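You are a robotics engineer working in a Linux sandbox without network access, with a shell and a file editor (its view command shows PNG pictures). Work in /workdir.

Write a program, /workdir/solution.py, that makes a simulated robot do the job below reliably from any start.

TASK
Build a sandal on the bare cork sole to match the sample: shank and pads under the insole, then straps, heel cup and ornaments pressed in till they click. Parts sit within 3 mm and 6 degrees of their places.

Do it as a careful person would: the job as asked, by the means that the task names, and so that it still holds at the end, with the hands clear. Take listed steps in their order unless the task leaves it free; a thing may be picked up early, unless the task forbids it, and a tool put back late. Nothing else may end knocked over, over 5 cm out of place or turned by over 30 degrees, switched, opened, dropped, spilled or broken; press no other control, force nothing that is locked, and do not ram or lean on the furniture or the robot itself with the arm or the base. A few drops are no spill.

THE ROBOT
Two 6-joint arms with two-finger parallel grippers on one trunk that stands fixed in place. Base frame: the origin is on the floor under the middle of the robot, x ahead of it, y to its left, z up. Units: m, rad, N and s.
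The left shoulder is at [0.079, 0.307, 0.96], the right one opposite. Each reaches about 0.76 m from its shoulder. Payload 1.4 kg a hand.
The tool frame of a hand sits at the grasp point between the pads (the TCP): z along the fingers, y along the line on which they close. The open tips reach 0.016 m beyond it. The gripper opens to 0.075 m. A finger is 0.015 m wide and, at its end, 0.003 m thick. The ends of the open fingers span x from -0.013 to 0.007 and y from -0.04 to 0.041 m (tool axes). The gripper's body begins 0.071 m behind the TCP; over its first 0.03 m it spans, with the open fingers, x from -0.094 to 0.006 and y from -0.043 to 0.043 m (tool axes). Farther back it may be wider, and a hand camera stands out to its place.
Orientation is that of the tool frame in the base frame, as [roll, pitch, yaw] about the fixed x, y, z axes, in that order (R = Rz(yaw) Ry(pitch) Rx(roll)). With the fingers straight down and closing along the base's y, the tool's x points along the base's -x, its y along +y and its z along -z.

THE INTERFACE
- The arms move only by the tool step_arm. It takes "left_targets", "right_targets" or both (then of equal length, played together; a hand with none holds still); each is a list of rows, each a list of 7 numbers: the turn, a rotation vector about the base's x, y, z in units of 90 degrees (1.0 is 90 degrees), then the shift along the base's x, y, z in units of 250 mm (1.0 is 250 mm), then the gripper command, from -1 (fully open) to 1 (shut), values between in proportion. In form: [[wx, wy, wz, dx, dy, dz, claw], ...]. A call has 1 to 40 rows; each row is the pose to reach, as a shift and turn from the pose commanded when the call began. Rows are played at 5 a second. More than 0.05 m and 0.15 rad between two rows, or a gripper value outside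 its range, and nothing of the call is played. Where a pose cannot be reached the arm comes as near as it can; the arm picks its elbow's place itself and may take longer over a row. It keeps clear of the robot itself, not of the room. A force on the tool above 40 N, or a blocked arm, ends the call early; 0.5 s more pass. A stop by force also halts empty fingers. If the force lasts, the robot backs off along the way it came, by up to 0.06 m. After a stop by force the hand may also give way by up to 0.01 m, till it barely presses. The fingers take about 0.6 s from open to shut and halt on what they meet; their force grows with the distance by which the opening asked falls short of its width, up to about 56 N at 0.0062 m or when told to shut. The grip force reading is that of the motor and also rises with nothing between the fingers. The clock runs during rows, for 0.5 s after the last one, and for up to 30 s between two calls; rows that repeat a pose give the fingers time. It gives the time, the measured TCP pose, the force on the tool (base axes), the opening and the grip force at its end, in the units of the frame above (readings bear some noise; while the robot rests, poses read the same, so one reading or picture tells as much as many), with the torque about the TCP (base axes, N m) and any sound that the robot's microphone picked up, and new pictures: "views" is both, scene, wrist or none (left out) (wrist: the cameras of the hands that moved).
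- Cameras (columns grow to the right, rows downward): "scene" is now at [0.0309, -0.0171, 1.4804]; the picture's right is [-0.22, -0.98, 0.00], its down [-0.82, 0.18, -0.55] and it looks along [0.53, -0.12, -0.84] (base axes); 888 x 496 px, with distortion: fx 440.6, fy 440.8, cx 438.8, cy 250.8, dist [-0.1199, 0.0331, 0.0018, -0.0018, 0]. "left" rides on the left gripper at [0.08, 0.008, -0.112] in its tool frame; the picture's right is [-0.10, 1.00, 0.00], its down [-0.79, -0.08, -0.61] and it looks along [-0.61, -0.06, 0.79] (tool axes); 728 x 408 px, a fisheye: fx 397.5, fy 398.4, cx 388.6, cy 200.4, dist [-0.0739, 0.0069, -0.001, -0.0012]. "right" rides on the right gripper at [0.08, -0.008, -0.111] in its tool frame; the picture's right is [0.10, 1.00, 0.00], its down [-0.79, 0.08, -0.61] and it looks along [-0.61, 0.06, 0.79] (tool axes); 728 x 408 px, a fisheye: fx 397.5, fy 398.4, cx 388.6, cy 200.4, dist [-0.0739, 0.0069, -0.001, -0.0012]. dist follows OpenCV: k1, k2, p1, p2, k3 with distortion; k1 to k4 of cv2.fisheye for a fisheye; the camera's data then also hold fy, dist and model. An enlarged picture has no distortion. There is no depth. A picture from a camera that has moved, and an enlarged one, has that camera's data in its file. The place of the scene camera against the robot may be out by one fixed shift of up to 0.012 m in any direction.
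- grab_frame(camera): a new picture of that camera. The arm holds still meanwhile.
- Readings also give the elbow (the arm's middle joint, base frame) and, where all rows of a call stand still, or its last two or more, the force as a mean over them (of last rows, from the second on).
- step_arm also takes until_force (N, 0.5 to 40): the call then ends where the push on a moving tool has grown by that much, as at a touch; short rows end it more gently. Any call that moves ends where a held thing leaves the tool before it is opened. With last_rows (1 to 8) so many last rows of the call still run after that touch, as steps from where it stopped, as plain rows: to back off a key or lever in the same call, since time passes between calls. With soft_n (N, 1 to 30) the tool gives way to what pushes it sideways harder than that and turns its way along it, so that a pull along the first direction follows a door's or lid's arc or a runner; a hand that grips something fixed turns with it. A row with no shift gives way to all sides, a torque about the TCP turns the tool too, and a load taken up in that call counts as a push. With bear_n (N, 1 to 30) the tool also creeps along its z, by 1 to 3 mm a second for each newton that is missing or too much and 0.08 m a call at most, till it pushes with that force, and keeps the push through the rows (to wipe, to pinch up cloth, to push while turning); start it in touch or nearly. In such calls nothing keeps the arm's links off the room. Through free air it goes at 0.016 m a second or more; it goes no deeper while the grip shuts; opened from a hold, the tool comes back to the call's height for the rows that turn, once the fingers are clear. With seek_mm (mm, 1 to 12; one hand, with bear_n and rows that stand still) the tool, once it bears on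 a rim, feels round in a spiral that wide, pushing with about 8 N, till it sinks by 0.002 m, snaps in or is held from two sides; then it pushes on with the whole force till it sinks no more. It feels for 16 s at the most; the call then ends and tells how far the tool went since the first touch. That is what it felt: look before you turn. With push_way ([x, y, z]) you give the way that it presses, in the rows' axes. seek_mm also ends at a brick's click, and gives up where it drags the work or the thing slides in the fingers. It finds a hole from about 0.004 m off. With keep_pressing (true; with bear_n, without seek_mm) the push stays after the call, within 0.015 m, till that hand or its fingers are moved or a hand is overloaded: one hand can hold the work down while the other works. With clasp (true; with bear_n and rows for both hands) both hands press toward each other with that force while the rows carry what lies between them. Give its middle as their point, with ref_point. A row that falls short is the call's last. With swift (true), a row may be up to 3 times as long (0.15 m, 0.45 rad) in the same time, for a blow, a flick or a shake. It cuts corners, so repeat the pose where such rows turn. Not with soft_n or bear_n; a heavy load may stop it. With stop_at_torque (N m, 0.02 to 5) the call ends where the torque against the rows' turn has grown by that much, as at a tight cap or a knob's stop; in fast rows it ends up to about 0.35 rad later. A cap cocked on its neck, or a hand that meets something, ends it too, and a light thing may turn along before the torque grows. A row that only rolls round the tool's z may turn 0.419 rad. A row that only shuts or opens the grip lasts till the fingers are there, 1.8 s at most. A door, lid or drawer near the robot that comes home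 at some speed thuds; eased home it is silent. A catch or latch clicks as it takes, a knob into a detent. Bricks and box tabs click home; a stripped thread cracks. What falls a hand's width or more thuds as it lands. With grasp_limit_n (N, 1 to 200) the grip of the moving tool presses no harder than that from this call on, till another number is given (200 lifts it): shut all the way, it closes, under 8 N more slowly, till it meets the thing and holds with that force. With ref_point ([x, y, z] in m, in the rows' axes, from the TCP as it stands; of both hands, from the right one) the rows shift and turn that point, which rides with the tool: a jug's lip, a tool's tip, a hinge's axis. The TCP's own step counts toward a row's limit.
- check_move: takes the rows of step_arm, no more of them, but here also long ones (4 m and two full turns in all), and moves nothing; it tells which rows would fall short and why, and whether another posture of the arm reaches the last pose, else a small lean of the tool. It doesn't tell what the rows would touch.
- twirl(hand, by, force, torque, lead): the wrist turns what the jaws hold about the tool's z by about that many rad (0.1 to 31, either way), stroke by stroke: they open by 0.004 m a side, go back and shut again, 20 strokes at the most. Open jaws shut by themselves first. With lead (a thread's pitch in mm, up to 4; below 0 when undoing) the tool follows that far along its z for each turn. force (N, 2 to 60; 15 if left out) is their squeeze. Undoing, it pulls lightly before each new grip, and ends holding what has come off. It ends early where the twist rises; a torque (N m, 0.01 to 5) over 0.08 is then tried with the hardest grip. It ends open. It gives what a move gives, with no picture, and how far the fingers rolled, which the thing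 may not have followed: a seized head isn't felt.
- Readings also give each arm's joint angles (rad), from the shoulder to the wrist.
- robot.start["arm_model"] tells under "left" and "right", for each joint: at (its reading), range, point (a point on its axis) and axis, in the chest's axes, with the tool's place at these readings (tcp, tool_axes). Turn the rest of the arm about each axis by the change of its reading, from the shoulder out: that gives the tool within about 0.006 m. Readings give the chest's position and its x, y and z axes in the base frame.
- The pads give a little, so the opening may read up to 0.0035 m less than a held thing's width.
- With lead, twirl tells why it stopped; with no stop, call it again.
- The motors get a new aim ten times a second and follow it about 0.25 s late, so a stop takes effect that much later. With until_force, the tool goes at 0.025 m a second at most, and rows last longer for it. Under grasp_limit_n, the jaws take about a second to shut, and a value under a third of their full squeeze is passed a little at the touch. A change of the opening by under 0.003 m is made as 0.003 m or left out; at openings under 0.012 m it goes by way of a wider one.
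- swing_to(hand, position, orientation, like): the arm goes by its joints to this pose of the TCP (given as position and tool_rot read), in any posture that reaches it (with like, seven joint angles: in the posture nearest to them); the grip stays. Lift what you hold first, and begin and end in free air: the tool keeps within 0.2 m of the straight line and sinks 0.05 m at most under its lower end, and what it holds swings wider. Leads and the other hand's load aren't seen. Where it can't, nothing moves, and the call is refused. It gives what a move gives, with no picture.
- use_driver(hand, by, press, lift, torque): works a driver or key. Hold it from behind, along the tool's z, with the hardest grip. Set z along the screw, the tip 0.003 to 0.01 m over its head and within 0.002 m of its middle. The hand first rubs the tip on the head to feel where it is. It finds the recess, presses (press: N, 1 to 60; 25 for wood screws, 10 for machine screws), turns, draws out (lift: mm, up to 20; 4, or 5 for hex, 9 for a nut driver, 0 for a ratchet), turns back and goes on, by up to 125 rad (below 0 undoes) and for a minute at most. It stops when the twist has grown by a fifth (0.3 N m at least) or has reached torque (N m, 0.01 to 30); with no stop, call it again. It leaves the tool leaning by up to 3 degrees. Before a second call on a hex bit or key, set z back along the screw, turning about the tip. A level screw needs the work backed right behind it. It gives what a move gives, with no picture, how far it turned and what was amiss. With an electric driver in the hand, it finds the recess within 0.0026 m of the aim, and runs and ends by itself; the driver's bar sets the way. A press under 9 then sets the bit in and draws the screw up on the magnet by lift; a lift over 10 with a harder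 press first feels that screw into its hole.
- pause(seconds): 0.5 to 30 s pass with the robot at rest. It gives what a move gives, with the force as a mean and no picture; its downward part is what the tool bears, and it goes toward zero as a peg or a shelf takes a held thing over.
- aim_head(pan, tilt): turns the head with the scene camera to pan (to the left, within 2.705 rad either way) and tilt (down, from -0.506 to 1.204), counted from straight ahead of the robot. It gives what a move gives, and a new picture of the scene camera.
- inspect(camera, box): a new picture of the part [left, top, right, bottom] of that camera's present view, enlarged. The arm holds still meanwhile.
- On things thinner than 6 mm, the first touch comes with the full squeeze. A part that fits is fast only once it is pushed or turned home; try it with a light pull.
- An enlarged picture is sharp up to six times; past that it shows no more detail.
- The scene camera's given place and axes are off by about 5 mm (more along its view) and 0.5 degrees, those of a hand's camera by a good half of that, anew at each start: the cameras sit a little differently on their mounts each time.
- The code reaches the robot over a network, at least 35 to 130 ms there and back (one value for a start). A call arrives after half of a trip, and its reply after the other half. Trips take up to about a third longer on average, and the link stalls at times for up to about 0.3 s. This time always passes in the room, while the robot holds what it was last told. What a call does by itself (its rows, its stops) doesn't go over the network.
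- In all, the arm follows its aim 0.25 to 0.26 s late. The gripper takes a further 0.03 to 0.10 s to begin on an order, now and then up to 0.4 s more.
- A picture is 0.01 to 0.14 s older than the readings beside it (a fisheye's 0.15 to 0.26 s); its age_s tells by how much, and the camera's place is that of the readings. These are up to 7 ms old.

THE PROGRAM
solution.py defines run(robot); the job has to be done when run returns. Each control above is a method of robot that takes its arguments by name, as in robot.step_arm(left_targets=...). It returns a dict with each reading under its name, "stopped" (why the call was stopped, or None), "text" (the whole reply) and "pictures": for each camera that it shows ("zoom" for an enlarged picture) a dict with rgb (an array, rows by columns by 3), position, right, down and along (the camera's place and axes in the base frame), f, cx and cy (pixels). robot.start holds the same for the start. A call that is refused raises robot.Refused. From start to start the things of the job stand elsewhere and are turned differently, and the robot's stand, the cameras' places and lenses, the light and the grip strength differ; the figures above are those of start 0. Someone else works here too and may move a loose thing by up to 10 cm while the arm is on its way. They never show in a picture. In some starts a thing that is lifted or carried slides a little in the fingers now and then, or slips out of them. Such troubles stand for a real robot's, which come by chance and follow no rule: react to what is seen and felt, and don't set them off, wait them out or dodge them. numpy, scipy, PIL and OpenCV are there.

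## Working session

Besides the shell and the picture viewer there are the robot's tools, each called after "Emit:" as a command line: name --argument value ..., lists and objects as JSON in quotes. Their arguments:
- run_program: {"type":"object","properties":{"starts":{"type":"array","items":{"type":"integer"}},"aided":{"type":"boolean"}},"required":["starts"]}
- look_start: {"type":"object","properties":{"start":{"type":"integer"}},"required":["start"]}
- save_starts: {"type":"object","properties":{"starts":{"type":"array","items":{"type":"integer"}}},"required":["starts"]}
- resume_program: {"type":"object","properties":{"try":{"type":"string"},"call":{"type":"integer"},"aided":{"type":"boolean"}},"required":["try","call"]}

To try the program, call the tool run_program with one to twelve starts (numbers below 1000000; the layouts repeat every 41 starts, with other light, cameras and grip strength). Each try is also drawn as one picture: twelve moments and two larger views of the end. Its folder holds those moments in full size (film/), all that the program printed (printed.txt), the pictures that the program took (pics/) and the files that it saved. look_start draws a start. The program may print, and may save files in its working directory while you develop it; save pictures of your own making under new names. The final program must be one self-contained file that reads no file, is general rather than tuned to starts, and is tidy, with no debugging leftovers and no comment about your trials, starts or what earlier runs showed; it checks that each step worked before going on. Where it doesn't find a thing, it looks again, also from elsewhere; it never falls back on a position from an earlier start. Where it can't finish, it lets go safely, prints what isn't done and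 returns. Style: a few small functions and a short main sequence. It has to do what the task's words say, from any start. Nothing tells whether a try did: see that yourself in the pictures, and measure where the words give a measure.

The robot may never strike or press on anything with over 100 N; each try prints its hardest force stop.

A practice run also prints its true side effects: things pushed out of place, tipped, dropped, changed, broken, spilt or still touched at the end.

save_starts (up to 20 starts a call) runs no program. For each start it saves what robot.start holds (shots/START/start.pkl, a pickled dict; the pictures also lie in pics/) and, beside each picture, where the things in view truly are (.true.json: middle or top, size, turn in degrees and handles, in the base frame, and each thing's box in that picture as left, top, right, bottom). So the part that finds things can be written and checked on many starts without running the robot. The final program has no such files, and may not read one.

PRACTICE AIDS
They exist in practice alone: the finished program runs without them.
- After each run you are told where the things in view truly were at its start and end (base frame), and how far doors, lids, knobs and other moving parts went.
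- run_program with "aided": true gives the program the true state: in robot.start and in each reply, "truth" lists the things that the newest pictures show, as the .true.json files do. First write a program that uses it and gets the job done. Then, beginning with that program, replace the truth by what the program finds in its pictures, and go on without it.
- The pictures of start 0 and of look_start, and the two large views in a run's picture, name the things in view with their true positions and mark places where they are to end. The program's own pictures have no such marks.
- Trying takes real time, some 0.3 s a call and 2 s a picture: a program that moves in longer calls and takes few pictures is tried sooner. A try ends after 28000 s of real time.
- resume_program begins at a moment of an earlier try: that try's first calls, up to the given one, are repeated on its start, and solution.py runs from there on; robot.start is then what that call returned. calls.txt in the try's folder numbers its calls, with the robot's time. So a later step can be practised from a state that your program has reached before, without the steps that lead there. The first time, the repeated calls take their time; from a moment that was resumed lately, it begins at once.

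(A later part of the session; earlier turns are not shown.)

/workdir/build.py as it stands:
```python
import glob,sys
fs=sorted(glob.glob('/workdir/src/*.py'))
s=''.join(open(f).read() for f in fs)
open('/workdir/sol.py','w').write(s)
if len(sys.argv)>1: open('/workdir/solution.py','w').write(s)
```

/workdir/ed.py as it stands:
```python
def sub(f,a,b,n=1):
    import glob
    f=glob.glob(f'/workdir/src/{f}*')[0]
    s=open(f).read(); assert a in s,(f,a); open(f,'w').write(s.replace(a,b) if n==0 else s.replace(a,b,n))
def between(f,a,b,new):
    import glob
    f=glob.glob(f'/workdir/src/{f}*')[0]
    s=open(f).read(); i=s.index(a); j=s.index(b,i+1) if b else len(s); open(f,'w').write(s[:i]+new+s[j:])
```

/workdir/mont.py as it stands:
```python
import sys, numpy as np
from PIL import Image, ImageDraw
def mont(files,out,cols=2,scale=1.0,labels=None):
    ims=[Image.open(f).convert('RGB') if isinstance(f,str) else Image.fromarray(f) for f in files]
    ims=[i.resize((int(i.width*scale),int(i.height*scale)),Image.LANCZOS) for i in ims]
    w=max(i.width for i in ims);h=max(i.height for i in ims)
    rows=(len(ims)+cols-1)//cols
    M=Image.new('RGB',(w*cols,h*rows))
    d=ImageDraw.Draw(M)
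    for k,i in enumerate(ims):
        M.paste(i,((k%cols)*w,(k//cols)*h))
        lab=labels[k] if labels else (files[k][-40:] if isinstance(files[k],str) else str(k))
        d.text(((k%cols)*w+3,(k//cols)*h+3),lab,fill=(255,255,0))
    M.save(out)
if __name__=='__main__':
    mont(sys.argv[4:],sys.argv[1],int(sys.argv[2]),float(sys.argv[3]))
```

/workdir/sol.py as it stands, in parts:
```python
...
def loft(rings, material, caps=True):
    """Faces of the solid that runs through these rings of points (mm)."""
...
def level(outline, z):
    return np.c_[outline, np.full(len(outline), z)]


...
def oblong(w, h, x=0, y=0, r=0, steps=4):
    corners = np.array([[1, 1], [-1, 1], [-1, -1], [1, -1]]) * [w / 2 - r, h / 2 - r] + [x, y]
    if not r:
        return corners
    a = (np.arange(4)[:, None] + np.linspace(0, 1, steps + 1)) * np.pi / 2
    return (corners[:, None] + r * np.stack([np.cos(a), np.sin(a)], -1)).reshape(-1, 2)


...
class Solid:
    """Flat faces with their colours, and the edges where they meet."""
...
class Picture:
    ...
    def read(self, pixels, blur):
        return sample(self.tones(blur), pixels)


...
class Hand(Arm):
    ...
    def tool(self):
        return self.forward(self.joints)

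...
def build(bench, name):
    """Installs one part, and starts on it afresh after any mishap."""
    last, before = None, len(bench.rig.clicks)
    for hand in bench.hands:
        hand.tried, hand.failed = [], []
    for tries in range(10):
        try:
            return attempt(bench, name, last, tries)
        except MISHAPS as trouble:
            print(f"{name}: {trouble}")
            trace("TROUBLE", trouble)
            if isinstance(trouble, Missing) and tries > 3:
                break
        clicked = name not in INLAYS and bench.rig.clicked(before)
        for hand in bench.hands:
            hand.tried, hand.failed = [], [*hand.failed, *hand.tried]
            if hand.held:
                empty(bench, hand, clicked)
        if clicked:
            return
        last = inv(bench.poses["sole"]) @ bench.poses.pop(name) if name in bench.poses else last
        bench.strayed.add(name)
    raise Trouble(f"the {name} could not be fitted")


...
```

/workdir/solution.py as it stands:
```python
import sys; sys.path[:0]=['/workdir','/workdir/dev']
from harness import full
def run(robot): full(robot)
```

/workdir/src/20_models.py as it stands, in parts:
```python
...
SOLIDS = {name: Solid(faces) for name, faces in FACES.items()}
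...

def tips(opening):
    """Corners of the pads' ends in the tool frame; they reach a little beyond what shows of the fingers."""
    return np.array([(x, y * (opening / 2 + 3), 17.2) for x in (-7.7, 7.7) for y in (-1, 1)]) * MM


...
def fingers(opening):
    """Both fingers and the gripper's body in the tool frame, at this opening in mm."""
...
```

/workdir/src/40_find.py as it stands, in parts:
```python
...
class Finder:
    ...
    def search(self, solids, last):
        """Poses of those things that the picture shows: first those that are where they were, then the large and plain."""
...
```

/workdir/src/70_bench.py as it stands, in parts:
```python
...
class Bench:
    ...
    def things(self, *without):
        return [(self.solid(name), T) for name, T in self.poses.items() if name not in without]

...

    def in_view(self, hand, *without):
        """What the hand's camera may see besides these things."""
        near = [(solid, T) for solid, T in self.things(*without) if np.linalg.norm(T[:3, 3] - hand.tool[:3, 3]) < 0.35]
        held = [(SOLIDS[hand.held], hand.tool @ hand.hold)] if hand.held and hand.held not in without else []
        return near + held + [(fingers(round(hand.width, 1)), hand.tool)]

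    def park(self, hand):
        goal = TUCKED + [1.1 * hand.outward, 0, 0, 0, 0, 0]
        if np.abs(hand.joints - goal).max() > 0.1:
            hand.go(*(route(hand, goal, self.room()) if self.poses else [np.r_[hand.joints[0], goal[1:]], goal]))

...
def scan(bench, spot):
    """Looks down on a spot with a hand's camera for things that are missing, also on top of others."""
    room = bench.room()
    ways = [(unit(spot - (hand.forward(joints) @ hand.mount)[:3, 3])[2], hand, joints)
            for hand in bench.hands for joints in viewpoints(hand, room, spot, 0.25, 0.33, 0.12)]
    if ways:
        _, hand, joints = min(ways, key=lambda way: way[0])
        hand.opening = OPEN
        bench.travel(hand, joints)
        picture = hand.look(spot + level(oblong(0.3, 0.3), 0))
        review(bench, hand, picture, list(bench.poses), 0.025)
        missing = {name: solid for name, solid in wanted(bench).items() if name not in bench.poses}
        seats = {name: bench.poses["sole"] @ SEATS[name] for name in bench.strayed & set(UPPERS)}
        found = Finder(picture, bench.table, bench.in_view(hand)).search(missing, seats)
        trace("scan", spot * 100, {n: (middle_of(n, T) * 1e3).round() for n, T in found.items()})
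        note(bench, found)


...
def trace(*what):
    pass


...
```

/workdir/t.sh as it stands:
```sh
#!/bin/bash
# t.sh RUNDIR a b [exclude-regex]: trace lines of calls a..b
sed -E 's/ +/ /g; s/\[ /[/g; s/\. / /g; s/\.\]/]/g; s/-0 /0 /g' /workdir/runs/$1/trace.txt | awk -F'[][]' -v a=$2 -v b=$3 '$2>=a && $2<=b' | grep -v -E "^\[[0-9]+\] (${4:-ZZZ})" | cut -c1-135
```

```bash
cd /workdir && python3 - <<'E'
from ed import *
between('20_','\n\ndef tips(','def tips(','''PLATE = Solid(loft([level(oblong(57, 56, 128, 825), y)[:, [0, 2, 1]] for y in range(-460, 461, 40)], FINGER))


''')
between('70_','    def in_view(','    def park(','''    def in_view(self, hand, *without, within=0.35):
        """What the hand's camera may see besides these things: the robot's front plate first, the fingers last."""
        near = [(solid, T) for solid, T in self.things(*without) if np.linalg.norm(T[:3, 3] - hand.tool[:3, 3]) < within]
        held = [(SOLIDS[hand.held], hand.tool @ hand.hold)] if hand.held and hand.held not in without else []
        return [(PLATE, np.eye(4)), *near, *held, (fingers(round(hand.width, 1)), hand.tool)]

''')
sub('70_','bench.in_view(hand)).search(missing, seats)','bench.in_view(hand, within=0.8)).search(missing, seats)')
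sub('90_','for tries in range(10):','for tries in range(14):')
E
sed -n 183,192p src/20_models.py; grep -n "gripped large\|TROUBLE\|built" runs/078_start84/trace.txt | cut -c1-80 | tail -8; ./t.sh 078_start84 490 600 "sole|carrier|hold|aim|evenness" | head -50
```

```text
                (-24.3, 6.2, -41, 1.6, 12.9), (-47.6, 6.3, -63, 3, 22.6), (-62, 6.4, -90, 3.6, 25)]
PLATE = Solid(loft([level(oblong(57, 56, 128, 825), y)[:, [0, 2, 1]] for y in range(-460, 461, 40)], FINGER))


def tips(opening):
    """Corners of the pads' ends in the tool frame; they reach a little beyond what shows of the fingers."""
    return np.array([(x, y * (opening / 2 + 3), 17.2) for x in (-7.7, 7.7) for y in (-1, 1)]) * MM


@functools.lru_cache(maxsize=40)
375:[464] gripped large stud 20.7 22.000000130503928 28.6
579:[593] TROUBLE the large stud does not go in
593:[619] gripped large stud 20.7 22.000000130503928 29.5
[493] landed [0.8 0 0.5 -0.1 -0.3 -0.5]
[495] down [1.5 -0.7 -0.1 -0.2 -0.5 -0.2] TRUE [1.2 -1 -0.2] yaw -19.0 tilt 10
[503] landed [0 0.1 -0.7 0.5 0.1 0.3]
[505] down [-0.8 -0.1 -1.3 0.5 0.2 0 ] TRUE [-0.8 0 -2.2] yaw -19.0 tilt 9
[511] landed [0.1 1.4 0.5 0.7 -0.1 0.3]
[513] down [0.6 0.3 -0.1 0.6 -0.2 0.1] TRUE [1.2 0 -1.2] yaw -19.0 tilt 10
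[523] landed [0.4 0 0.3 0.5 -0.2 -0.5]
[525] down [2.2 -1.8 0.1 0.1 -0.5 -0.3] TRUE [2.2 -2 -0.2] yaw -19.0 tilt 10
[531] landed [0.2 -0.1 0 1.4 0.1 0.9]
[533] down [-1.1 -0.4 -1.3 0.6 0.4 -0.1] TRUE [-0.8 0 -2.2] yaw -18.0 tilt 10
[539] landed [-0.4 0.9 0.2 1.2 -0.1 0.2]
[541] down [0.7 1.3 0.1 1.1 -0.3 0.1] TRUE [1.2 1 -0.2] yaw -18.0 tilt 11
[551] landed [0.5 -0.9 -1.5 0.1 -0.1 -0.3]
[553] down [-1 -1.3 -1.3 -0.2 0 -0.1] TRUE [-0.8 -1 -2.2] yaw -18.0 tilt 10
[563] landed [-0.5 -0.2 -0.9 0.3 -0.1 -0.1]
[565] down [-1.5 -0.6 -1.4 0.1 0.2 -0.2] TRUE [-0.8 -1 -2.2] yaw -18.0 tilt 11
[575] landed [1 0.8 0.7 -0.4 -0.6 -1.6]
[577] down [4.3 -2.1 0.4 -0.8 -0.8 -0.2] TRUE [4.2 -2 -0.2] yaw -17.0 tilt 11
[589] landed [0.4 -0.1 0.3 1.4 0.2 1 ]
[591] down [-2.4 2.7 0.2 1.3 0.2 0.4] TRUE [-1.8 3 -0.2] yaw -17.0 tilt 12
[593] TROUBLE the large stud does not go in
```

```bash
cd /workdir && python3 build.py >/dev/null; for r in 078_start82 078_start140; do n=$(grep "something is in the way" runs/$r/trace.txt | head -1 | sed -E 's/^\[([0-9]+)\].*/\1/'); echo $r $n; ./t.sh $r $((n-14)) $((n+22)) "sole|carrier|evenness|sample|stand|sign|buckle|small|large|heel|fore|insole" | head -24; done
```

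```text
078_start82 99
[88] shank r q 0.96 n 499 [1.6 0.4 1.3 -0.5 0.4 -0.4]
[90] shank r q 0.95 n 500 [0.4 1 -0.4 0.3 -0.7 0 ]
[93] felt shank [1.6 1.9 -0.6] [-3.3, -2.2, 0.2]
[96] at grasp [-2.5 -2.1 -5.1 -8 12.7 -3.8]
[97] at grasp [-2.4 -2.4 -4.8 -10.1 12.8 3.8]
[98] at grasp [-2.9 -2 -4.8 -10.7 12.7 2.1]
[99] TROUBLE something is in the way of the fingers
[101] wide strap r q 0.95 n 192 [-5.9 2.4 -0.4 0.4 0.5 0.5]
[101] scan [52.9 4.2 74 ] {'shank': array([529., 54., 746])}
[103] shank r q 0.97 n 498 [3 -2 1 -0.3 0.3 -0.5]
[103] wide strap r q 0.86 n 376 [-0.3 -1.1 1.9 0 -0.3 -0.5]
[105] shank r q 0.95 n 500 [0.6 0.8 0.4 0.5 -0.5 0 ]
[108] felt shank [2.3 1.8 -0.3] [0.7, -0.2, 1.2]
[111] at grasp [-0.3 -0.8 0 -4 -2.4 2.4]
[112] gripped shank 12.9 13.999999999985999 27.2
[114] hold shank r q 0.88 n 595 [2.2 0.4 0.4 0.2 0 0.1]
[117] hold shank r q 0.84 n 587 [0.1 -0.1 0.8 0.9 -0.1 0 ]
[117] aim [2.1 0.2 -8.9 0 -0.6 0 ] miss 5.2 tilt 0.4 TRUE [-1.6 -3.2 8.9] yaw 0.0 tilt 1
[119] hold shank r q 0.90 n 594 [0 -0.8 -0.3 -0.8 0 0 ]
[119] aim [-0.9 0.4 -3.2 0 0.4 0 ] miss 0.6 tilt 0.1 TRUE [1.4 -3.2 3.9] yaw 0.0 tilt 1
[121] down [0.1 -0.5 -1.7 0 -0.1 0 ] TRUE [0.4 -3.2 -1.1] yaw 0.0 tilt 1
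078_start140 469
[456] hold wide strap r q 0.85 n 322 [0.5 0.3 0.6 0.3 -0.4 0.2]
[457] put down [1 0 4.1 0.5 -2.9 4.7]
[465] wide strap l q 0.93 n 311 [0.5 -3 0.5 -0.4 -0.5 -0.5]
[467] wide strap l q 0.82 n 307 [-1.4 0 1 -0.7 0.7 0 ]
[468] at grasp [-4 1.6 -10.6 1 10.1 -2.4]
[469] TROUBLE something is in the way of the fingers
[471] scan [31 -4.4 74 ] {'wide strap': array([308., -44., 768])}
[474] wide strap l q 0.97 n 311 [2.2 -2.2 2.4 -2.9 2.4 0 ]
[474] instep strap l q 0.87 n 162 [1.3 -13.3 -1 -0.3 -0.8 1.6]
[476] wide strap l q 0.96 n 305 [-2.6 -0.5 -0.3 1.2 -1.5 -0.4]
[478] wide strap l q 0.94 n 309 [0.3 -0.2 0.2 -1.9 2.2 0 ]
[479] at grasp [0.8 -0.2 -2.3 6.6 -4.8 -1.5]
[480] at grasp [0.3 1.8 -1.6 6.9 -2.6 0.9]
[481] at grasp [0.1 -0.1 -0.8 2.7 -7.3 -2.3]
[482] at grasp [-0.2 -0.8 -1.4 -1.6 -3 -1 ]
[483] at grasp [0 -1.4 1.1 -6.2 -4.4 -0.6]
[484] gripped wide strap 33.8 33.900001999962086 26.9
[486] hold wide strap l q 0.95 n 600 [1 0.5 -0.7 2.4 -3.4 0.2]
[489] hold wide strap l q 0.90 n 601 [-0.2 -0.1 0 -0.1 0.2 0 ]
[489] aim [0.8 3.6 -11.9 0 0.4 0.1] miss 7.0 tilt 1.2 TRUE [-0.9 -3.5 11.4] yaw 0.0 tilt 1
[491] hold wide strap l q 0.90 n 602 [0 0 0 0 0 0]
[491] aim [-1.2 2.9 -4.2 -0.1 0.9 0.2] miss 2.5 tilt 1.1 TRUE [1.1 -2.5 3.4] yaw 0.0 tilt 1
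```

```bash
cd /workdir && cat dev/res.py; cat full.sh; cat final.py; ls runs/078_start91/*.pkl | tr '\n' ' '; ./t.sh 078_start91 433 500 "sole|carrier|evenness|sample|stand|sign|buckle|small|large|fore|insole|hold|aim" | head -40
```

```text
import sys
run,n=sys.argv[1:3]; body=sys.argv[3] if len(sys.argv)>3 else 'for name in loose(b): build(b,name); b.built+=(name,); b.poses.pop(name,None); h.trace("built",name)'
open('/workdir/solution.py','w').write(f'''import sys; sys.path[:0]=['/workdir','/workdir/dev']
from harness import *
def run(robot):
    h=H(robot)
    try:
        b=h.restore('/workdir/runs/{run}/state{n}.pkl')
        {body}
    except Trouble as t: print('STOP',t)
    finally:
        for n in SEATS: h.say('END',n,h.true_seat(n))
        h.R.save()
''')
cd /workdir; python3 build.py; cat > solution.py <<'F'
import sys; sys.path[:0]=['/workdir','/workdir/dev']
from harness import full
def run(robot): full(robot)
F
import glob,re,ast,sys
s=''.join(open(f).read() for f in sorted(glob.glob('/workdir/src/*.py')))
s=s.replace('def trace(*what):\n    pass\n\n\n','')
s=re.sub(r'(?m)^ *trace\(.*\)\n','',s)
assert 'trace' not in s; ast.parse(s)
open(sys.argv[1] if len(sys.argv)>1 else '/workdir/solution.py','w').write(s); print(len(s.split('\n')),'lines')
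runs/078_start91/fits.pkl runs/078_start91/log.pkl runs/078_start91/state129.pkl runs/078_start91/state190.pkl runs/078_start91/state224.pkl runs/078_start91/state307.pkl runs/078_start91/state354.pkl runs/078_start91/state433.pkl runs/078_start91/state63.pkl runs/078_start91/state88.pkl [433] BUILT instep strap TRUE [-0.2 -0.2 -0.2] yaw 0.0 tilt 0
[433] CHECKPOINT instep strap t 848.9 wall 881
[438] heel cup r q 0.97 n 451 [4.5 1.9 1.1 -0.9 0.4 -0.5]
[440] heel cup r q 0.88 n 455 [0.1 0.8 0 0.1 -0.2 -0.2]
[441] at grasp [-1 1.4 1.8 1.5 -5 3.1]
[442] at grasp [-0.8 1.9 -1.3 0.9 2.5 4.9]
[443] at grasp [-0.7 -1.2 1 2.2 1.1 -4.5]
[444] gripped heel cup 66.9 68.13250205314193 27.9
[450] put down [3 4.9 3.1 12.9 -14.2 4.4]
[457] heel cup l q 0.89 n 429 [-3.7 -3.7 -2.1 0.2 0.4 0.2]
[459] heel cup l q 0.87 n 437 [0.3 -3 0.8 -0.2 -0.2 -0.9]
[460] at grasp [1.5 -0.5 0.5 -11.1 -8.7 -5 ]
[461] gripped heel cup 60.6 62.05647425505177 29.7
[470] landed [-1.7 -0.5 -3.1 0.2 -0.6 0 ]
[472] down [-1.3 -0.4 -5.3 1.1 0.2 0.4] TRUE [0.7 0.8 -6.6] yaw 0.0 tilt 4
[474] pressed 12 [-0.1 0.1 -0.1 1.3 -0.1 -0.2] [0.6, -0.3, 12.7] 0 TRUE [0.7 1.8 1.9] yaw 0.0 tilt 3
[475] pressed 19 [-0.4 0.5 -2.2 1.2 -0.1 -0.4] [-1.6, -0.4, 17.9] 0 TRUE [0.7 1.8 1.9] yaw -1.0 tilt 3
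[476] pressed 24 [-1.8 0.7 -4.7 1.3 0 -0.5] [-1.2, -0.9, 22.1] 0 TRUE [0.7 0.8 0.9] yaw -1.0 tilt 3
[477] pressed 28 [-2.3 1.3 -6.2 1.5 0.2 -0.6] [-3.0, -0.3, 23.8] 0 TRUE [1.7 0.8 0.9] yaw -1.0 tilt 3
[478] pressed 32 [-3.6 1.4 -11.2 1.6 0.4 -0.7] [-1.5, -1.8, 27.8] 0 TRUE [1.7 -0.2 0.9] yaw -1.0 tilt 3
[483] home 0.22054380664652568
[483] part heel cup l q 0.30 n 426 [-0.3 -2.5 8.3 1.1 -2.5 0.9]
[483] TROUBLE the heel cup is not at its place
[485] scan [53 15.7 74 ] {}
[498] scan [43.3 10.9 74 ] {}
[500] scan [63.3 10.9 74 ] {}
```

```bash
cd /workdir && python3 dev/res.py 078_start91 433; grep -n "^433\b\|^ *433[ :.]" runs/078_start91/calls.txt | cut -c1-100; head -3 runs/078_start91/calls.txt | cut -c1-100
```

```text
433:433 848.9 s step_arm
1 0.8 s swing_to
2 1.6 s swing_to
3 6.2 s step_arm
```

Emit:
resume_program --try "078_start91" --call 433 --aided true

```text
start 91: the program ran to its end; ended at 2506 s after 619 calls; force stops 1, the hardest at 40 N; side effects: none; picture: runs/079_start91/film.png
truly, at the start (base frame, m): cork sole middle [0.533, 0.033, 0.757], turned -177.0 degrees; shoe shank middle [0.507, 0.289, 0.755], turned 157.0 degrees; heel pad middle [0.678, 0.275, 0.744], turned 119.0 degrees; forefoot pad middle [0.605, 0.254, 0.744], turned -142.0 degrees; leather insole middle [0.409, 0.303, 0.756], turned 175.0 degrees; heel cup middle [0.402, -0.129, 0.763], turned -131.0 degrees; toe strap middle [0.423, 0.111, 0.749], turned 119.0 degrees; wide strap middle [0.569, -0.191, 0.757], turned 9.0 degrees; instep strap middle [0.435, -0.354, 0.753], turned 64.0 degrees; small dome stud middle [0.539, -0.245, 0.747], turned 114.0 degrees; sandal buckle middle [0.643, -0.371, 0.762], turned 141.0 degrees; large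 dome stud middle [0.49, -0.165, 0.747], turned 4.0 degrees; insole rest middle [0.41, 0.304, 0.747], turned -95.0 degrees; shank block middle [0.507, 0.289, 0.746], turned -113.0 degrees; vacuum flask middle [0.45, -0.77, 1.086], turned 0.0 degrees; ornament stand middle [0.614, -0.348, 0.749], turned -129.0 degrees
truly, at the end (base frame, m): cork sole middle [0.527, 0.032, 0.757], turned 178.0 degrees; shoe shank middle [0.528, 0.049, 0.768], turned -1.0 degrees; heel pad middle [0.53, 0.122, 0.766], turned 115.0 degrees; forefoot pad middle [0.525, -0.021, 0.766], turned 178.0 degrees; leather insole middle [0.527, 0.033, 0.773], turned 179.0 degrees; heel cup middle [0.53, 0.132, 0.793], turned 178.0 degrees; toe strap middle [0.522, -0.041, 0.782], turned -1.0 degrees; wide strap middle [0.527, 0.002, 0.791], turned -1.0 degrees; instep strap middle [0.529, 0.054, 0.802], turned 179.0 degrees; small dome stud middle [0.522, -0.041, 0.802], turned 161.0 degrees; sandal buckle middle [0.527, 0.002, 0.818], turned 179.0 degrees; large dome stud middle [0.529, 0.054, 0.842], turned -16.0 degrees; finished sandal middle [0.662, 0.008, 0.795], turned -176.0 degrees; shank block middle [0.507, 0.289, 0.746], turned -113.0 degrees; insole rest middle [0.41, 0.304, 0.747], turned -95.0 degrees; sample sign middle [0.69, -0.205, 0.765], turned -90.0 degrees
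large stud: the large stud does not go in
large stud: the large stud does not go in
```

```bash
cd /workdir && ./t.sh 079_start91 1 2000 "sole|carrier|evenness|sample|stand|sign|fore|insole|hold|aim|at grasp|landed|over|felt|CHECK" | grep -v -E "(strap|buckle|stud|cup) [lr] q" | head -70 | cut -c1-120
```

```text
[11] gripped heel cup 66.9 68.13250205314193 28.5
[17] put down [2.3 3.9 2.8 9.4 -10.9 3.7]
[29] gripped heel cup 60.9 62.05647425505177 29.3
[38] down [-1.3 0 -7 0.3 0.2 0.3] TRUE [0.7 0.8 -6.6] yaw 0.0 tilt 3
[40] pressed 12 [-0.6 1.4 -1.2 0.6 0.1 0 ] [-0.4, -1.3, 10.5] 0 TRUE [0.7 1.8 1.9] yaw 0.0 tilt 3
[41] pressed 19 [-0.9 1.6 -3.5 0.9 0.3 -0.1] [-1.6, -0.6, 17.1] 0 TRUE [0.7 0.8 0.9] yaw 0.0 tilt 2
[42] pressed 24 [-1.8 0.9 -5.3 1 0.3 -0.3] [-1.9, 0.8, 21.8] 0 TRUE [0.7 0.8 0.9] yaw 0.0 tilt 2
[43] pressed 28 [-2.9 2 -7.6 1.2 0.6 -0.3] [-1.5, 0.3, 24.7] 0 TRUE [0.7 0.8 0.9] yaw -1.0 tilt 2
[44] pressed 32 [-5 3.1 -13.1 1.6 1.5 -0.1] [-1.8, -0.6, 27.3] 1 TRUE [0.7 0.8 -0.1] yaw -1.0 tilt 0
[48] BUILT heel cup TRUE [-0.1 -0.2 -0.1] yaw 0.0 tilt 0
[64] gripped small stud 12.6 14.00000013051193 30.1
[78] down [-1.1 -0.7 -2.3 -0.5 0.1 -0.2] TRUE [-1.9 -1.8 -0.2] yaw -19.0 tilt 2
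[90] down [-3.3 -1.1 -2.4 -0.6 0.6 0 ] TRUE [-3.9 -1.8 -0.2] yaw -19.0 tilt 3
[98] down [0.8 0.1 -2.5 -0.2 -0.5 -0.4] TRUE [0.1 -0.8 -1.2] yaw -19.0 tilt 1
[106] down [-3.2 -2 -2.3 -0.4 0.7 0.1] TRUE [-3.9 -2.8 -0.2] yaw -19.0 tilt 2
[114] down [-2.4 -1.1 -2.3 0 0.7 0.3] TRUE [-2.9 -1.8 -0.2] yaw -18.0 tilt 2
[126] down [1.6 0.5 -5.6 0 0.3 0.3] TRUE [0.1 0.2 -4.2] yaw -18.0 tilt 2
[130] home 0.8220031136481577
[130] unseated 0.5050963877433866 TRUE [0.1 0.2 1.4] yaw -18.0 tilt 0
[135] pressed 12 [0.5 2.4 -11.6 0.2 0.4 0.3] [2.8, 1.6, 7.2] 0 TRUE [0 0.1 1.4] yaw -17.0 tilt 1
[137] pressed 19 [4.9 4.7 -8.4 0.8 -0.7 -0.1] [0.1, -0.1, -0.5] 0 TRUE [1 0.1 1.4] yaw -17.0 tilt 0
[139] pressed 24 [5.4 4.7 -8.6 1.2 -0.9 0 ] [0.6, 1.6, 0.3] 0 TRUE [1 0.1 1.4] yaw -17.0 tilt 0
[141] pressed 28 [11.5 -8.4 -10.1 -0.5 -2 -1.8] [1.6, -0.1, 0.1] 0 TRUE [0 0.1 1.4] yaw -17.0 tilt 0
[143] pressed 32 [-7 -22 -33.1 -3.8 2.7 -2 ] [1.1, 0.8, 1.6] 0 TRUE [-1 0.1 1.4] yaw -18.0 tilt 0
[145] pressed 35 [-6.8 -21.3 -33.4 -3.8 2.3 -1.9] [-0.7, -0.5, 2.7] 0 TRUE [-1 0.1 1.4] yaw -18.0 tilt 0
[148] home 0.8455455983131259
[148] unseated 0.7617525816709989 TRUE [0 1.1 1.4] yaw -17.0 tilt 0
[153] pressed 12 [-1.3 0.2 -0.7 0.2 0.4 0.1] [1.3, 0.8, 10.3] 0 TRUE [0 1.1 1.4] yaw -17.0 tilt 1
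[154] pressed 19 [-4.1 -0.2 -3.5 -0.2 1 0.2] [0.7, 0.1, 16.0] 1 TRUE [0 0.1 0.4] yaw -17.0 tilt 5
[156] BUILT small stud TRUE [0 0.1 0.4] yaw -17.0 tilt 0
[169] gripped buckle 27.599999999999998 27.66728061065109 29.1
[180] down [-0.6 -0.5 -1.7 -0.3 0.2 0.1] TRUE [0.4 0.1 2.2] yaw 0.0 tilt 1
[184] home 0.793000744601638
[184] unseated 0.9565911784942965 TRUE [-0.6 0.1 2.1] yaw 0.0 tilt 0
[189] pressed 12 [-1.9 1.7 -0.6 -0.1 0.2 0.3] [0.1, -0.4, 11.1] 0 TRUE [-0.6 0.1 2.1] yaw 1.0 tilt 0
[191] pressed 19 [4.2 1.5 3.3 0.1 -0.7 -0.4] [-2.8, -2.0, -0.3] 0 TRUE [0.4 0.1 2.1] yaw 1.0 tilt 0
[193] pressed 24 [4.4 2.6 2.4 0.5 -1.1 -0.3] [-1.9, -0.4, 0.4] 1 TRUE [0.4 0.1 1.1] yaw 1.0 tilt 0
[195] BUILT buckle TRUE [0.4 0.1 1.1] yaw 1.0 tilt 0
[219] gripped large stud 20.7 22.000000130503928 28.6
[232] down [-1.5 1.3 -1.5 0.3 0.3 -0.3] TRUE [-2.8 1 -0.2] yaw 53.0 tilt 2
[242] down [-1 0.6 -1.4 0.1 0 -0.2] TRUE [-1.8 1 -0.2] yaw 53.0 tilt 2
[250] down [-0.2 0.5 -2 0.2 -0.2 -0.2] TRUE [-0.8 1 -1.2] yaw 53.0 tilt 2
[258] down [-1.2 -0.4 -1.6 -0.3 -0.2 -0.3] TRUE [-1.8 0 -0.2] yaw 54.0 tilt 2
[270] down [0 0.9 -2 0 -0.4 0.2] TRUE [-0.8 1 -1.2] yaw 54.0 tilt 2
[280] down [1.1 0.5 -2.1 -0.2 -0.7 0.1] TRUE [0.2 1 -1.2] yaw 54.0 tilt 1
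[292] down [-2.9 0.2 -1.4 0 0.1 0 ] TRUE [-4.8 0 -0.2] yaw 55.0 tilt 2
[300] down [-1.2 0.9 -1.6 0.2 -0.5 0.3] TRUE [-2.8 1 -0.2] yaw 55.0 tilt 2
[308] down [-0.3 -0.5 -1.9 0.2 -0.6 0.2] TRUE [-1.8 0 -1.2] yaw 55.0 tilt 2
[318] down [-2.4 0.2 -1.6 0.2 -0.7 -0.1] TRUE [-3.8 1 -0.2] yaw 55.0 tilt 2
[328] down [2.8 -0.2 -1.4 0 -0.4 0.4] TRUE [1.2 0 -0.2] yaw 55.0 tilt 2
[340] down [-3.9 1.2 -1.2 0.2 -0.3 0.2] TRUE [-5.8 2 -0.2] yaw 55.0 tilt 2
[342] TROUBLE the large stud does not go in
[353] scan [49.8 -16.8 74 ] {'large stud': array([491., -160., 748])}
[372] gripped large stud 20.7 22.000000130503928 29.7
[387] down [-0.6 1.1 -1.8 0.6 -0.8 0.6] TRUE [-2.8 1 -0.2] yaw 72.0 tilt 1
[393] down [-1.3 0.7 -1.8 0.6 -0.3 0.4] TRUE [-2.8 1 -0.2] yaw 72.0 tilt 2
[403] down [1.1 0.3 -2.1 0.2 -0.5 0.4] TRUE [-0.8 1 -0.2] yaw 72.0 tilt 2
[415] down [-1.8 -0.2 -1.8 0 0.2 0.1] TRUE [-3.8 0 -0.2] yaw 72.0 tilt 2
[431] down [0.2 -0.1 -1.9 0 -0.3 0.1] TRUE [-1.8 1 -0.2] yaw 72.0 tilt 1
[439] down [1.2 0.4 -1.9 0 -0.5 0.2] TRUE [-0.8 1 -0.2] yaw 72.0 tilt 1
[449] down [-2.8 0.8 -1.9 0 0.1 0 ] TRUE [-4.8 1 -0.2] yaw 72.0 tilt 2
[457] down [0.2 0.9 -1.9 0.1 -0.3 0.3] TRUE [-1.8 2 -0.2] yaw 72.0 tilt 1
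[465] down [-0.1 -1.2 -2 -0.3 -0.1 -0.2] TRUE [-1.8 -1 -0.2] yaw 72.0 tilt 1
[473] down [-0.2 -0.1 -2 0 -0.6 0 ] TRUE [-1.8 1 -0.2] yaw 72.0 tilt 1
[481] down [2.3 -0.6 -1.9 0.3 -0.6 -0.3] TRUE [0.2 0 -0.2] yaw 72.0 tilt 1
[491] down [-4.5 0.3 -1.8 0 0.1 -0.2] TRUE [-6.8 1 -0.2] yaw 73.0 tilt 1
[493] TROUBLE the large stud does not go in
[505] scan [49.8 -16.7 74 ] {'large stud': array([491., -160., 747])}
[528] gripped large stud 20.400000000000002 22.000000130503928 29.1
[547] down [-1.4 -0.9 -0.6 -0.2 0.5 0.2] TRUE [-2.8 0 -0.2] yaw -11.0 tilt 1
```

```bash
cd /workdir && grep -l "seek" dev/*.py bak/*/* *.py *.md 2>/dev/null | head; grep -l "seek" runs/*/solution.py runs/*/printed.txt 2>/dev/null | head; ls runs/079_start91 | head -30; cat dev/downs.py; cat src/50_arm.py | sed -n 95,199p
```

```text
runs/019_start1/solution.py
calls.txt
f0005_heel_cup.jpg
f0005_large_stud.jpg
f0007_heel_cup.jpg
f0013_hold_heel_cup.jpg
f0016_hold_heel_cup.jpg
f0024_heel_cup.jpg
f0024_sole.jpg
f0026_heel_cup.jpg
f0031_hold_heel_cup.jpg
f0033_hold_heel_cup.jpg
f0033_sole.jpg
f0035_hold_heel_cup.jpg
f0035_sole.jpg
f0038_sole.jpg
f0053_buckle.jpg
f0053_large_stud.jpg
f0053_sign.jpg
f0053_small_stud.jpg
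f0053_stand.jpg
f0055_small_stud.jpg
f0066_hold_small_stud.jpg
f0068_hold_small_stud.jpg
f0069_carrier.jpg
f0069_hold_small_stud.jpg
f0069_sole.jpg
f0071_carrier.jpg
f0071_hold_small_stud.jpg
f0071_sole.jpg
f0073_carrier.jpg
import glob,re,sys,numpy as np
np.set_printoptions(precision=1,suppress=True)
D={}
for d in sorted(sum((glob.glob(f'/workdir/runs/{p}*') for p in sys.argv[2:]),[])):
    cur=None; aim=None
    try: T=open(d+'/trace.txt').read().split('\n')
    except Exception: continue
    for l in T:
        m=re.search(r'gripped (\D+) \d',l)
        if m: cur=m[1]
        if ('] aim' in l or '] down' in l) and 'TRUE' in l:
            v=[np.array(x.split(),float) for x in re.findall(r'\[([-\d. ]+)\]',l)[1:]]
            if '] aim' in l: aim=(-v[0][:3],v[1])
            else: D.setdefault(cur,[]).append((d.split('/')[-1],aim,(v[0][:3],v[1]),l.split('tilt')[-1]))
for name in sys.argv[1].split(','):
    rows=D[name]; print(name,len(rows))
    e=np.array([r[1][1][2]-r[1][0][2] for r in rows]); print(' aim z err mean %.1f sd %.1f'%(e.mean(),e.std()))
    for lab,sel in (('in',lambda t:t<-1.4),('out',lambda t:t>=-1.4)):
        print(' ',lab,'est z:',' '.join(f'{x:.1f}' for x in sorted(r[2][0][2] for r in rows if sel(r[2][1][2]))))
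        print(' ',lab,'true z:',np.array(sorted(r[2][1][2] for r in rows if sel(r[2][1][2])))[::4])
        self.rig, self.nominal, self.offsets, self.opening = rig, Arm(side), np.zeros(6), OPEN
        self.aim, self.lags = self.joints, LAGS
        self.held = self.grasp = self.hold = self.origin = None
        self.tried, self.failed = [], []
        self.lens = rig.readings["pictures"][side]
        self.mount = inv(self.read_pose) @ Picture(self.lens).T

    def adjust(self, offsets):
        """Takes on these offsets; in a middling posture they turn the tool without shifting it."""
        self.offsets = offsets
        self.base = self.nominal.base + (self.nominal.forward(MIDWAY) - self.nominal.forward(MIDWAY + offsets))[:3, 3]

    def reading(self, name):
        return self.rig.readings[f"{self.side}_{name}"]

    @property
    def width(self):
        return self.reading("width") / MM

    @property
    def read_pose(self):
        return pose(Rotation.from_euler("xyz", self.reading("tool_rot")).as_matrix(), self.reading("position"))

    @property
    def joints(self):
        yaw, shoulder, _, elbow, pitch, swing, roll = self.reading("joint angles")
        rough = np.array([-yaw * self.outward, shoulder, elbow, pitch, (swing - np.pi / 2) * self.outward, -roll * self.outward])
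        T, weights = self.nominal.forward(rough), np.repeat([7, 0.7], 3)
        A = self.nominal.jacobian(rough, T[:3, 3]) * weights[:, None]
        return rough + self.offsets + np.linalg.solve(A.T @ A + np.eye(6), A.T @ (weights * gap(self.read_pose, T)))

    @property
    def tool(self):
        return self.forward(self.joints)

    def synchronise(self):
        """Makes the commanded pose a known one."""
        T = self.read_pose
        self.aim = self.nominal.inverse(T)[0]
        self.rig("swing_to", hand=self.side, position=T[:3, 3].tolist(), orientation=list(self.reading("tool_rot")))

    def rows_to(self, corners, pace):
        """Joint positions along straight lines from the present aim through these, at most pace metres apart."""
        path = [self.aim + self.offsets]
        for corner in corners:
            tools = self.forward(np.linspace(path[-1], corner, 11))
            steps = inv(tools[:-1]) @ tools[1:]
            size = np.linalg.norm(np.r_[steps[:, :3, 3], 0.32 * rotvec(steps)], axis=1).max()
            path += list(np.linspace(path[-1], corner, int(10 * size / pace) + 2)[1:])
        return path[1:]

    def play(self, path, **options):
        """Commands these joint positions, in rows that are short enough; tells whether that went without a stop."""
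        path = [np.clip(joints - self.offsets, *JOINT_LIMITS + [[0.01], [-0.01]]) + self.offsets for joints in path]
        while path := self.rows_to(path, 0.046):
            aims, path = np.array(path[:20]) - self.offsets, path[20:]
            start, claw = self.forward(self.aim), 1 - 2 * self.opening / OPEN
            steps = [gap(T, start) for T in self.forward(aims)]
            rows = [np.r_[d[3:] / (np.pi / 2), d[:3] / 0.25, claw].tolist() for d in steps]
            reply, self.aim = self.rig("step_arm", **{f"{self.side}_targets": rows}, **options), aims[-1]
            if reply["stopped"] or "out of reach" in reply["text"]:
                self.synchronise()
            if "left the tool" in reply["text"]:
                raise Trouble("it slipped out of the fingers")
            if reply["stopped"]:
                return False
        return True

    def go(self, *corners, pace=0.04, free=True):
        """Moves through these joint positions, aiming past the last for a moment by as much as the joints trail."""
        sense = np.clip((corners[-1] - (corners[-2] if len(corners) > 1 else self.joints)) / 0.001, -1, 1)
        shares = (1 + np.outer([-1, 1], sense)) / 2
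        path = self.rows_to([*corners[:-1], corners[-1] + (shares * self.lags).sum(0)], pace)
        if not self.play(path + path[-1:] * 2 + [corners[-1] + self.lags.mean(0)]):
            raise Trouble("the arm was stopped")
        short = (corners[-1] - self.joints) * np.abs(sense) * free
        if np.linalg.norm(self.jacobian(self.joints, self.tool[:3, 3]) @ short * np.repeat([1, 0.25], 3)) > 0.025:
            self.play(self.rows_to([self.joints - 0.3 * short], pace))
            raise Trouble("the arm is held up")
        learnt = (0.3 + 0.4 * shares) * np.clip(short, -0.012, 0.012) * (self.joints[2] > 0.7)
        self.lags = np.clip(self.lags + learnt, LAGS - 0.014, LAGS + 0.014)

    def reach(self, *tools, free=True):
        """Moves the tool through these poses nearby."""
        self.go(*self.inverse(np.array(tools))[0], pace=0.01 if free else 0.004, free=free)

    def grip(self, opening, **options):
        self.opening = opening
        return self.play([self.aim + self.offsets] * 2, **options)

    def push(self, tool, point, force, rows=2):
        """Aims so far past a pose of the tool that it bears with this force on a point."""
        joints = self.inverse(tool)[0]
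        aim = joints + self.lags.mean(0) + np.array(force) @ self.jacobian(joints, point)[:3] / STIFFNESS
        self.play(list(np.linspace(self.aim + self.offsets, aim, rows + 1)[1:]) + [aim] * 2)

    def look(self, points):
        """An enlarged picture that takes in these points, as far as they lie in the clear part of the view."""
        eye = self.tool @ self.mount
        pixels = np.clip(raw_pixels(self.lens, apply(inv(eye), points)), (120, 15), (660, 300))
        low, high = pixels.min(0) - 14, pixels.max(0) + 14
        side = np.clip((high - low).max(), 130, 400)
        corner = np.clip((low + high - side) / 2, 0, np.array(self.lens["rgb"].shape[1::-1]) - side)
        shot = self.rig("inspect", camera=self.side, box=np.r_[corner, corner + side].astype(int).tolist())["pictures"]["zoom"]
        return Picture(shot, eye)
```

```bash
cd /workdir; cat runs/019_start1/solution.py | head -40; cat runs/019_start1/printed.txt | head -30 | cut -c1-300; python3 - <<'E'
import glob,re,collections
for name in ('small stud','large stud','buckle'):
    out=[]
    for d in sorted(glob.glob('/workdir/runs/07[0-9]_*')):
        try: T=open(d+'/trace.txt').read().split('\n')
        except Exception: continue
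        cur=None;n=0
        for l in T:
            m=re.search(r'gripped (\D+) \d',l)
            if m: cur=m[1]
            if '] down' in l and cur==name: n+=1
        if n: out.append(n)
    print(name,sorted(out))
E
```

```text
import sys; sys.path[:0]=['/workdir','/workdir/dev']
from harness import *
def run(robot):
    h=H(robot)
    try:
        b=h.restore('/workdir/runs/018_start1/state17.pkl'); twin=pickle.load(open('/workdir/runs/018_start1/twin.pkl','rb'))
        hand=b.hands[0]; name='shank'
        seat=lambda up: raised(b.poses['sole']@SEATS[name]@twin,up)
        tool=lambda up: seat(up)@inv(hand.hold)
        err=lambda: gap(hand.tool@hand.hold,seat(0))*U
        for k,off in enumerate([(0,0),(2,0),(0,2),(-2,-2)]):
            S=shift(off[0]*MM,off[1]*MM,0)
            hand.reach(S@tool(.012),S@tool(.008)); h.say('before',err(),hand.reading('ft_force'))
            t0=b.rig.readings['time_s']
            hand.play([hand.aim+hand.offsets]*3,bear_n=10,seek_mm=5,push_way=[0,0,-1])
            r=b.rig.readings; h.say('after',err(),hand.reading('ft_force'),round(r['time_s']-t0,1),r['stopped']); print(r['text'][:600] if k==0 else [l for l in r['text'].split('\n') if 'seek' in l or 'sank' in l or 'felt' in l])
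            sight_seat(b,hand); h.say('seen',err())
            hand.synchronise(); h.say('sync',err())
            hand.reach(raised(hand.tool,.012))
    finally: h.R.save()
[1] before [ 0.5  2.8  5.5  0.3 -0.1  0.3] [0.9, -1.0, 0.7]
[2] after [ 0.8  1.4  4.3 -3.9 -4.8  0.2] [1.6, -1.4, 7.7] 17.6 None
time_s: 162.8
left_position: [0.4684, -0.0165, 0.7866]
left_tool_rot: [3.098, 0.403, 1.573]
left_ft_force: [1.6, -1.4, 7.7]
left_mean force: [-0.48, 0.85, 8.36]
left_moment: [0.05, 0.07, 0.0]
left_width: 0.013
left_finger_force: 26.6
left_joint angles: [0.628, 0.963, 0.0, 1.182, 0.714, 1.276, -0.888]
left_elbow: [0.2521, 0.1609, 1.1111]
right_position: [0.122, -0.4107, 1.0329]
right_tool_rot: [3.127, 0.222, 2.054]
right_ft_force: [0.9, -0.5, 0.1]
right_mean force: [0.57, -0.16, 0.52]
right_moment: [-0.01, -0.05, -0.02]
right_width: 0.0746
right_finger_force: 0.0
right_joint angles: [-1.08, -0.
[3] hold shank l q 1.00 n 218 [-0.1  0.3 -0.4  0.4  0.1  0.2]
[3] sole l q 0.92 n 501 [-0.1  1.  -2.5  0.3  0.1 -0.1]
[3] seen [ 0.7  0.8  6.3 -3.8 -4.9  0.5]
[4] sync [ 2.2  0.5  8.5 -4.1 -5.1  0.7]
[6] before [1.1 1.4 7.3 0.2 0.1 0.1] [-2.6, 2.2, 2.0]
[7] after [ 3.7  2.7  5.3 -2.9 -1.9 -0. ] [-5.0, 1.8, 7.9] 18.0 None
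[]
[8] hold shank l q 0.99 n 226 [-0.  -0.1 -0.2  1.2 -0.1  0.3]
[8] sole l q 0.91 n 495 [ 3.1  2.8 -0.7  0.2 -0.   0.4]
[8] seen [ 0.6 -0.1  5.8 -1.9 -2.  -0.2]
small stud [1, 1, 1, 1, 1, 1, 1, 1, 1, 1, 1, 1, 1, 1, 1, 1, 2, 2, 2, 2, 3, 3, 6]
large stud [1, 1, 1, 1, 1, 1, 1, 1, 1, 1, 1, 1, 1, 1, 1, 1, 1, 2, 3, 3, 3, 14, 30]
buckle [1, 1, 1, 1, 1, 1, 1, 1, 1, 1, 1, 1, 1, 1, 1, 1, 1, 1, 1, 1, 1, 1, 2]
```

```bash
cd /workdir && ./t.sh 079_start91 219 262 "XX" | cut -c1-125 | head -48; ./t.sh 079_start91 540 2000 "sole|carrier|evenness|hold|aim|landed" | cut -c1-120 | head -30
```

```text
[219] gripped large stud 20.7 22.000000130503928 28.6
[221] hold large stud l q 0.78 n 474 [-0.5 -0.3 1.2 -1.9 1.2 -0.2]
[223] hold large stud l q 0.77 n 478 [1.2 0 -0.2 -0.7 -1 0 ]
[223] sole l q 0.75 n 494 [-0.9 2.3 -1.2 0.3 0.6 0.7]
[223] carrier l q 0.56 n 344 [-0.3 0.1 0 -0.1 -0.1 0.3]
[223] aim [2.3 1.1 -12.8 -0.1 0.1 1.6] miss 4.6 tilt 0.2 TRUE [-3.8 0 13.8] yaw 52.0 tilt 2
[225] hold large stud l q 0.68 n 474 [0.2 -0.1 -0.1 0 -1.2 -0.1]
[225] sole l q 0.78 n 488 [0.7 -0.8 0.4 -0.2 -0.3 -0.1]
[225] carrier l q 0.60 n 329 [-0.3 0.1 0.5 -0.1 0.1 0.3]
[225] aim [2.2 -3.1 -0.5 -0.5 0 -0.1] miss 3.9 tilt 0.4 TRUE [-2.8 3 1.8] yaw 53.0 tilt 2
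[227] hold large stud l q 0.68 n 475 [4 0.1 -0.8 0.4 -2.8 -0.2]
[227] sole l q 0.79 n 507 [-0.8 0.3 -0.5 0.1 0.2 0.1]
[227] carrier l q 0.58 n 343 [-0.3 0.1 0.3 -0.1 0.2 0.2]
[227] aim [-0.2 -0.5 -3.2 0.3 0.6 -0.3] miss 1.0 tilt 0.4 TRUE [-0.8 1 3.8] yaw 54.0 tilt 2
[229] hold large stud l q 0.68 n 480 [4 -0.1 -1.2 0.9 -3 -0.1]
[229] sole l q 0.77 n 502 [-0.4 -0.5 0 0 0 -0.1]
[229] carrier l q 0.59 n 344 [-0.3 0.1 0.4 -0.1 0.2 0.3]
[229] aim [0 -0.2 -3.1 0.2 0.6 0.2] miss 0.8 tilt 0.4 TRUE [-0.8 0 3.8] yaw 53.0 tilt 2
[230] landed [-1.4 0.3 -1.1 0 -0.3 -0.4]
[232] sole l q 0.77 n 481 [-1.4 -0.6 -1.7 0 0.2 -0.1]
[232] carrier l q 0.59 n 314 [-0.2 0.1 0.4 0 0 0.3]
[232] down [-1.5 1.3 -1.5 0.3 0.3 -0.3] TRUE [-2.8 1 -0.2] yaw 53.0 tilt 2
[235] hold large stud l q 0.69 n 477 [3.8 0 -1.1 1 -3 -0.2]
[235] sole l q 0.78 n 495 [1.3 0.1 1.8 0 -0.3 0 ]
[235] carrier l q 0.59 n 331 [-0.2 0.1 0.4 -0.1 0.1 0.3]
[235] aim [0.6 -1.9 -0.7 -0.2 0.3 0.2] miss 2.2 tilt 0.4 TRUE [-1.8 2 1.8] yaw 53.0 tilt 2
[237] hold large stud l q 0.68 n 477 [0.3 0 -0.2 0.1 -1 0 ]
[237] sole l q 0.78 n 492 [0 -0.9 0.6 -0.1 -0.1 0 ]
[237] carrier l q 0.59 n 333 [-0.3 0.1 0.5 0 0.2 0.3]
[237] aim [1 0.4 -2.1 0.4 0.1 0.2] miss 1.4 tilt 0.3 TRUE [-1.8 0 2.8] yaw 53.0 tilt 2
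[239] hold large stud l q 0.55 n 468 [-0.2 -0.1 0.1 0.2 -0.1 0 ]
[239] sole l q 0.77 n 510 [0.2 0.8 -0.6 -0.1 0.1 0.2]
[239] carrier l q 0.56 n 346 [-0.2 0.1 0.3 -0.1 0.1 0.2]
[239] aim [-0.2 -0.4 -2.5 0 0.5 0.2] miss 0.8 tilt 0.3 TRUE [-0.8 0 3.8] yaw 53.0 tilt 1
[240] landed [-0.3 1.1 -0.7 0.2 -0.2 -0.2]
[242] sole l q 0.79 n 464 [-1.5 -0.8 -1.7 0 0.2 -0.3]
[242] carrier l q 0.58 n 321 [-0.3 0.1 0.5 0 0.1 0.2]
[242] down [-1 0.6 -1.4 0.1 0 -0.2] TRUE [-1.8 1 -0.2] yaw 53.0 tilt 2
[245] hold large stud l q 0.70 n 460 [0.2 0 -0.1 0 -0.9 0 ]
[245] sole l q 0.77 n 499 [1.7 2.5 1.7 0.2 -0.1 0.3]
[245] carrier l q 0.57 n 342 [-0.3 0.1 0.5 -0.1 0.1 0.3]
[245] aim [1.3 -0.2 -4.3 0.2 0.7 0.3] miss 2.2 tilt 0.8 TRUE [-0.8 1 4.8] yaw 53.0 tilt 1
[247] hold large stud l q 0.73 n 467 [1.4 -0.1 -0.3 0.3 -1.4 0 ]
[247] sole l q 0.80 n 488 [0.1 -0.8 0.1 -0.1 -0.1 -0.1]
[247] carrier l q 0.58 n 343 [-0.3 0.1 0.5 -0.1 0.2 0.3]
[247] aim [-0.4 0.7 -5.3 0.3 1.2 0.3] miss 0.6 tilt 0.8 TRUE [0.2 0 6.8] yaw 53.0 tilt 1
[248] landed [-0.5 0.7 -1.5 0.1 -0.6 -0.3]
[250] sole l q 0.76 n 474 [-1.4 -0.3 -1.7 -0.1 0.1 -0.1]
[547] down [-1.4 -0.9 -0.6 -0.2 0.5 0.2] TRUE [-2.8 0 -0.2] yaw -11.0 tilt 1
[553] down [-2.4 -1.3 -0.4 -0.1 0.5 0.2] TRUE [-3.8 -1 -0.2] yaw -11.0 tilt 2
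[567] down [-0.5 -0.8 -1.3 0.1 0.3 0.2] TRUE [-1.8 0 -1.2] yaw -12.0 tilt 2
[581] down [-2.8 -2.1 -0.3 -0.1 0.2 -0.1] TRUE [-3.8 -2 -0.2] yaw -12.0 tilt 2
[595] down [-2 -0.7 -0.6 -0.1 0 -0.1] TRUE [-2.8 0 -0.2] yaw -13.0 tilt 2
[605] down [0.1 -0.5 -4.2 -0.4 0 -0.2] TRUE [-0.4 -0.1 -4.2] yaw -14.0 tilt 1
[609] part large stud r q 0.89 n 366 [0.6 0.1 1 0.2 -1 -0.3]
[609] unseated 1.300828697224799 TRUE [-0.4 -0.1 1.4] yaw -14.0 tilt 0
[612] over [-1 1.4 6.7 2.7 -3.3 3.7] [-0.7 0 -0.7]
[615] pressed 12 [2.7 3 3 0.5 -0.6 0 ] [-2.5, -0.6, -0.3] 0 TRUE [-0.4 -0.1 1.4] yaw -15.0 tilt 0
[617] pressed 19 [-12.1 7.2 -9 -0.2 2.7 1.4] [-0.8, -0.8, 2.5] 1 TRUE [-0.4 -0.1 0.4] yaw -15.0 tilt 0
[619] BUILT large stud TRUE [-0.8 0 0.4] yaw -14.0 tilt 0
[619] CHECKPOINT large stud t 2505.6 wall 1901
[619] END shank TRUE [-1.2 -0.1 -0.1] yaw 1.0 tilt 0
[619] END heel pad TRUE [-0.8 -0.4 -0.6] yaw -63.0 tilt 0
[619] END forefoot pad TRUE [0.2 1.1 -0.6] yaw 0.0 tilt 0
[619] END insole TRUE [0 1 -0.1] yaw 1.0 tilt 0
[619] END toe strap TRUE [0 1.1 -0.2] yaw 1.0 tilt 0
[619] END wide strap TRUE [-0.6 0.1 -0.1] yaw 1.0 tilt 0
[619] END instep strap TRUE [-0.8 0 -0.2] yaw 1.0 tilt 0
[619] END heel cup TRUE [-1.3 0.8 -0.1] yaw 0.0 tilt 0
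[619] END small stud TRUE [0 1.1 0.4] yaw -17.0 tilt 0
[619] END buckle TRUE [-0.6 0.1 1.1] yaw 1.0 tilt 0
[619] END large stud TRUE [-0.8 0 0.4] yaw -14.0 tilt 0
```

```bash
cd /workdir && ls runs/079_start91/f024[0-9]* runs/079_start91/f025[0-0]* ; python3 mont.py v/m.png 3 0.6 $(ls runs/079_start91/f0246_* | head -3)
```

```text
runs/079_start91/f0242_carrier.jpg
runs/079_start91/f0242_sole.jpg
runs/079_start91/f0245_carrier.jpg
runs/079_start91/f0245_hold_large_stud.jpg
runs/079_start91/f0245_sole.jpg
runs/079_start91/f0247_carrier.jpg
runs/079_start91/f0247_hold_large_stud.jpg
runs/079_start91/f0247_sole.jpg
runs/079_start91/f0250_carrier.jpg
runs/079_start91/f0250_sole.jpgls: cannot access 'runs/079_start91/f0246_*': No such file or directory
Traceback (most recent call last):
  File "/workdir/mont.py", line 16, in <module>
    mont(sys.argv[4:],sys.argv[1],int(sys.argv[2]),float(sys.argv[3]))
    ~~~~^^^^^^^^^^^^^^^^^^^^^^^^^^^^^^^^^^^^^^^^^^^^^^^^^^^^^^^^^^^^^^
  File "/workdir/mont.py", line 6, in mont
    w=max(i.width for i in ims);h=max(i.height for i in ims)
ValueError: max() iterable argument is empty
```

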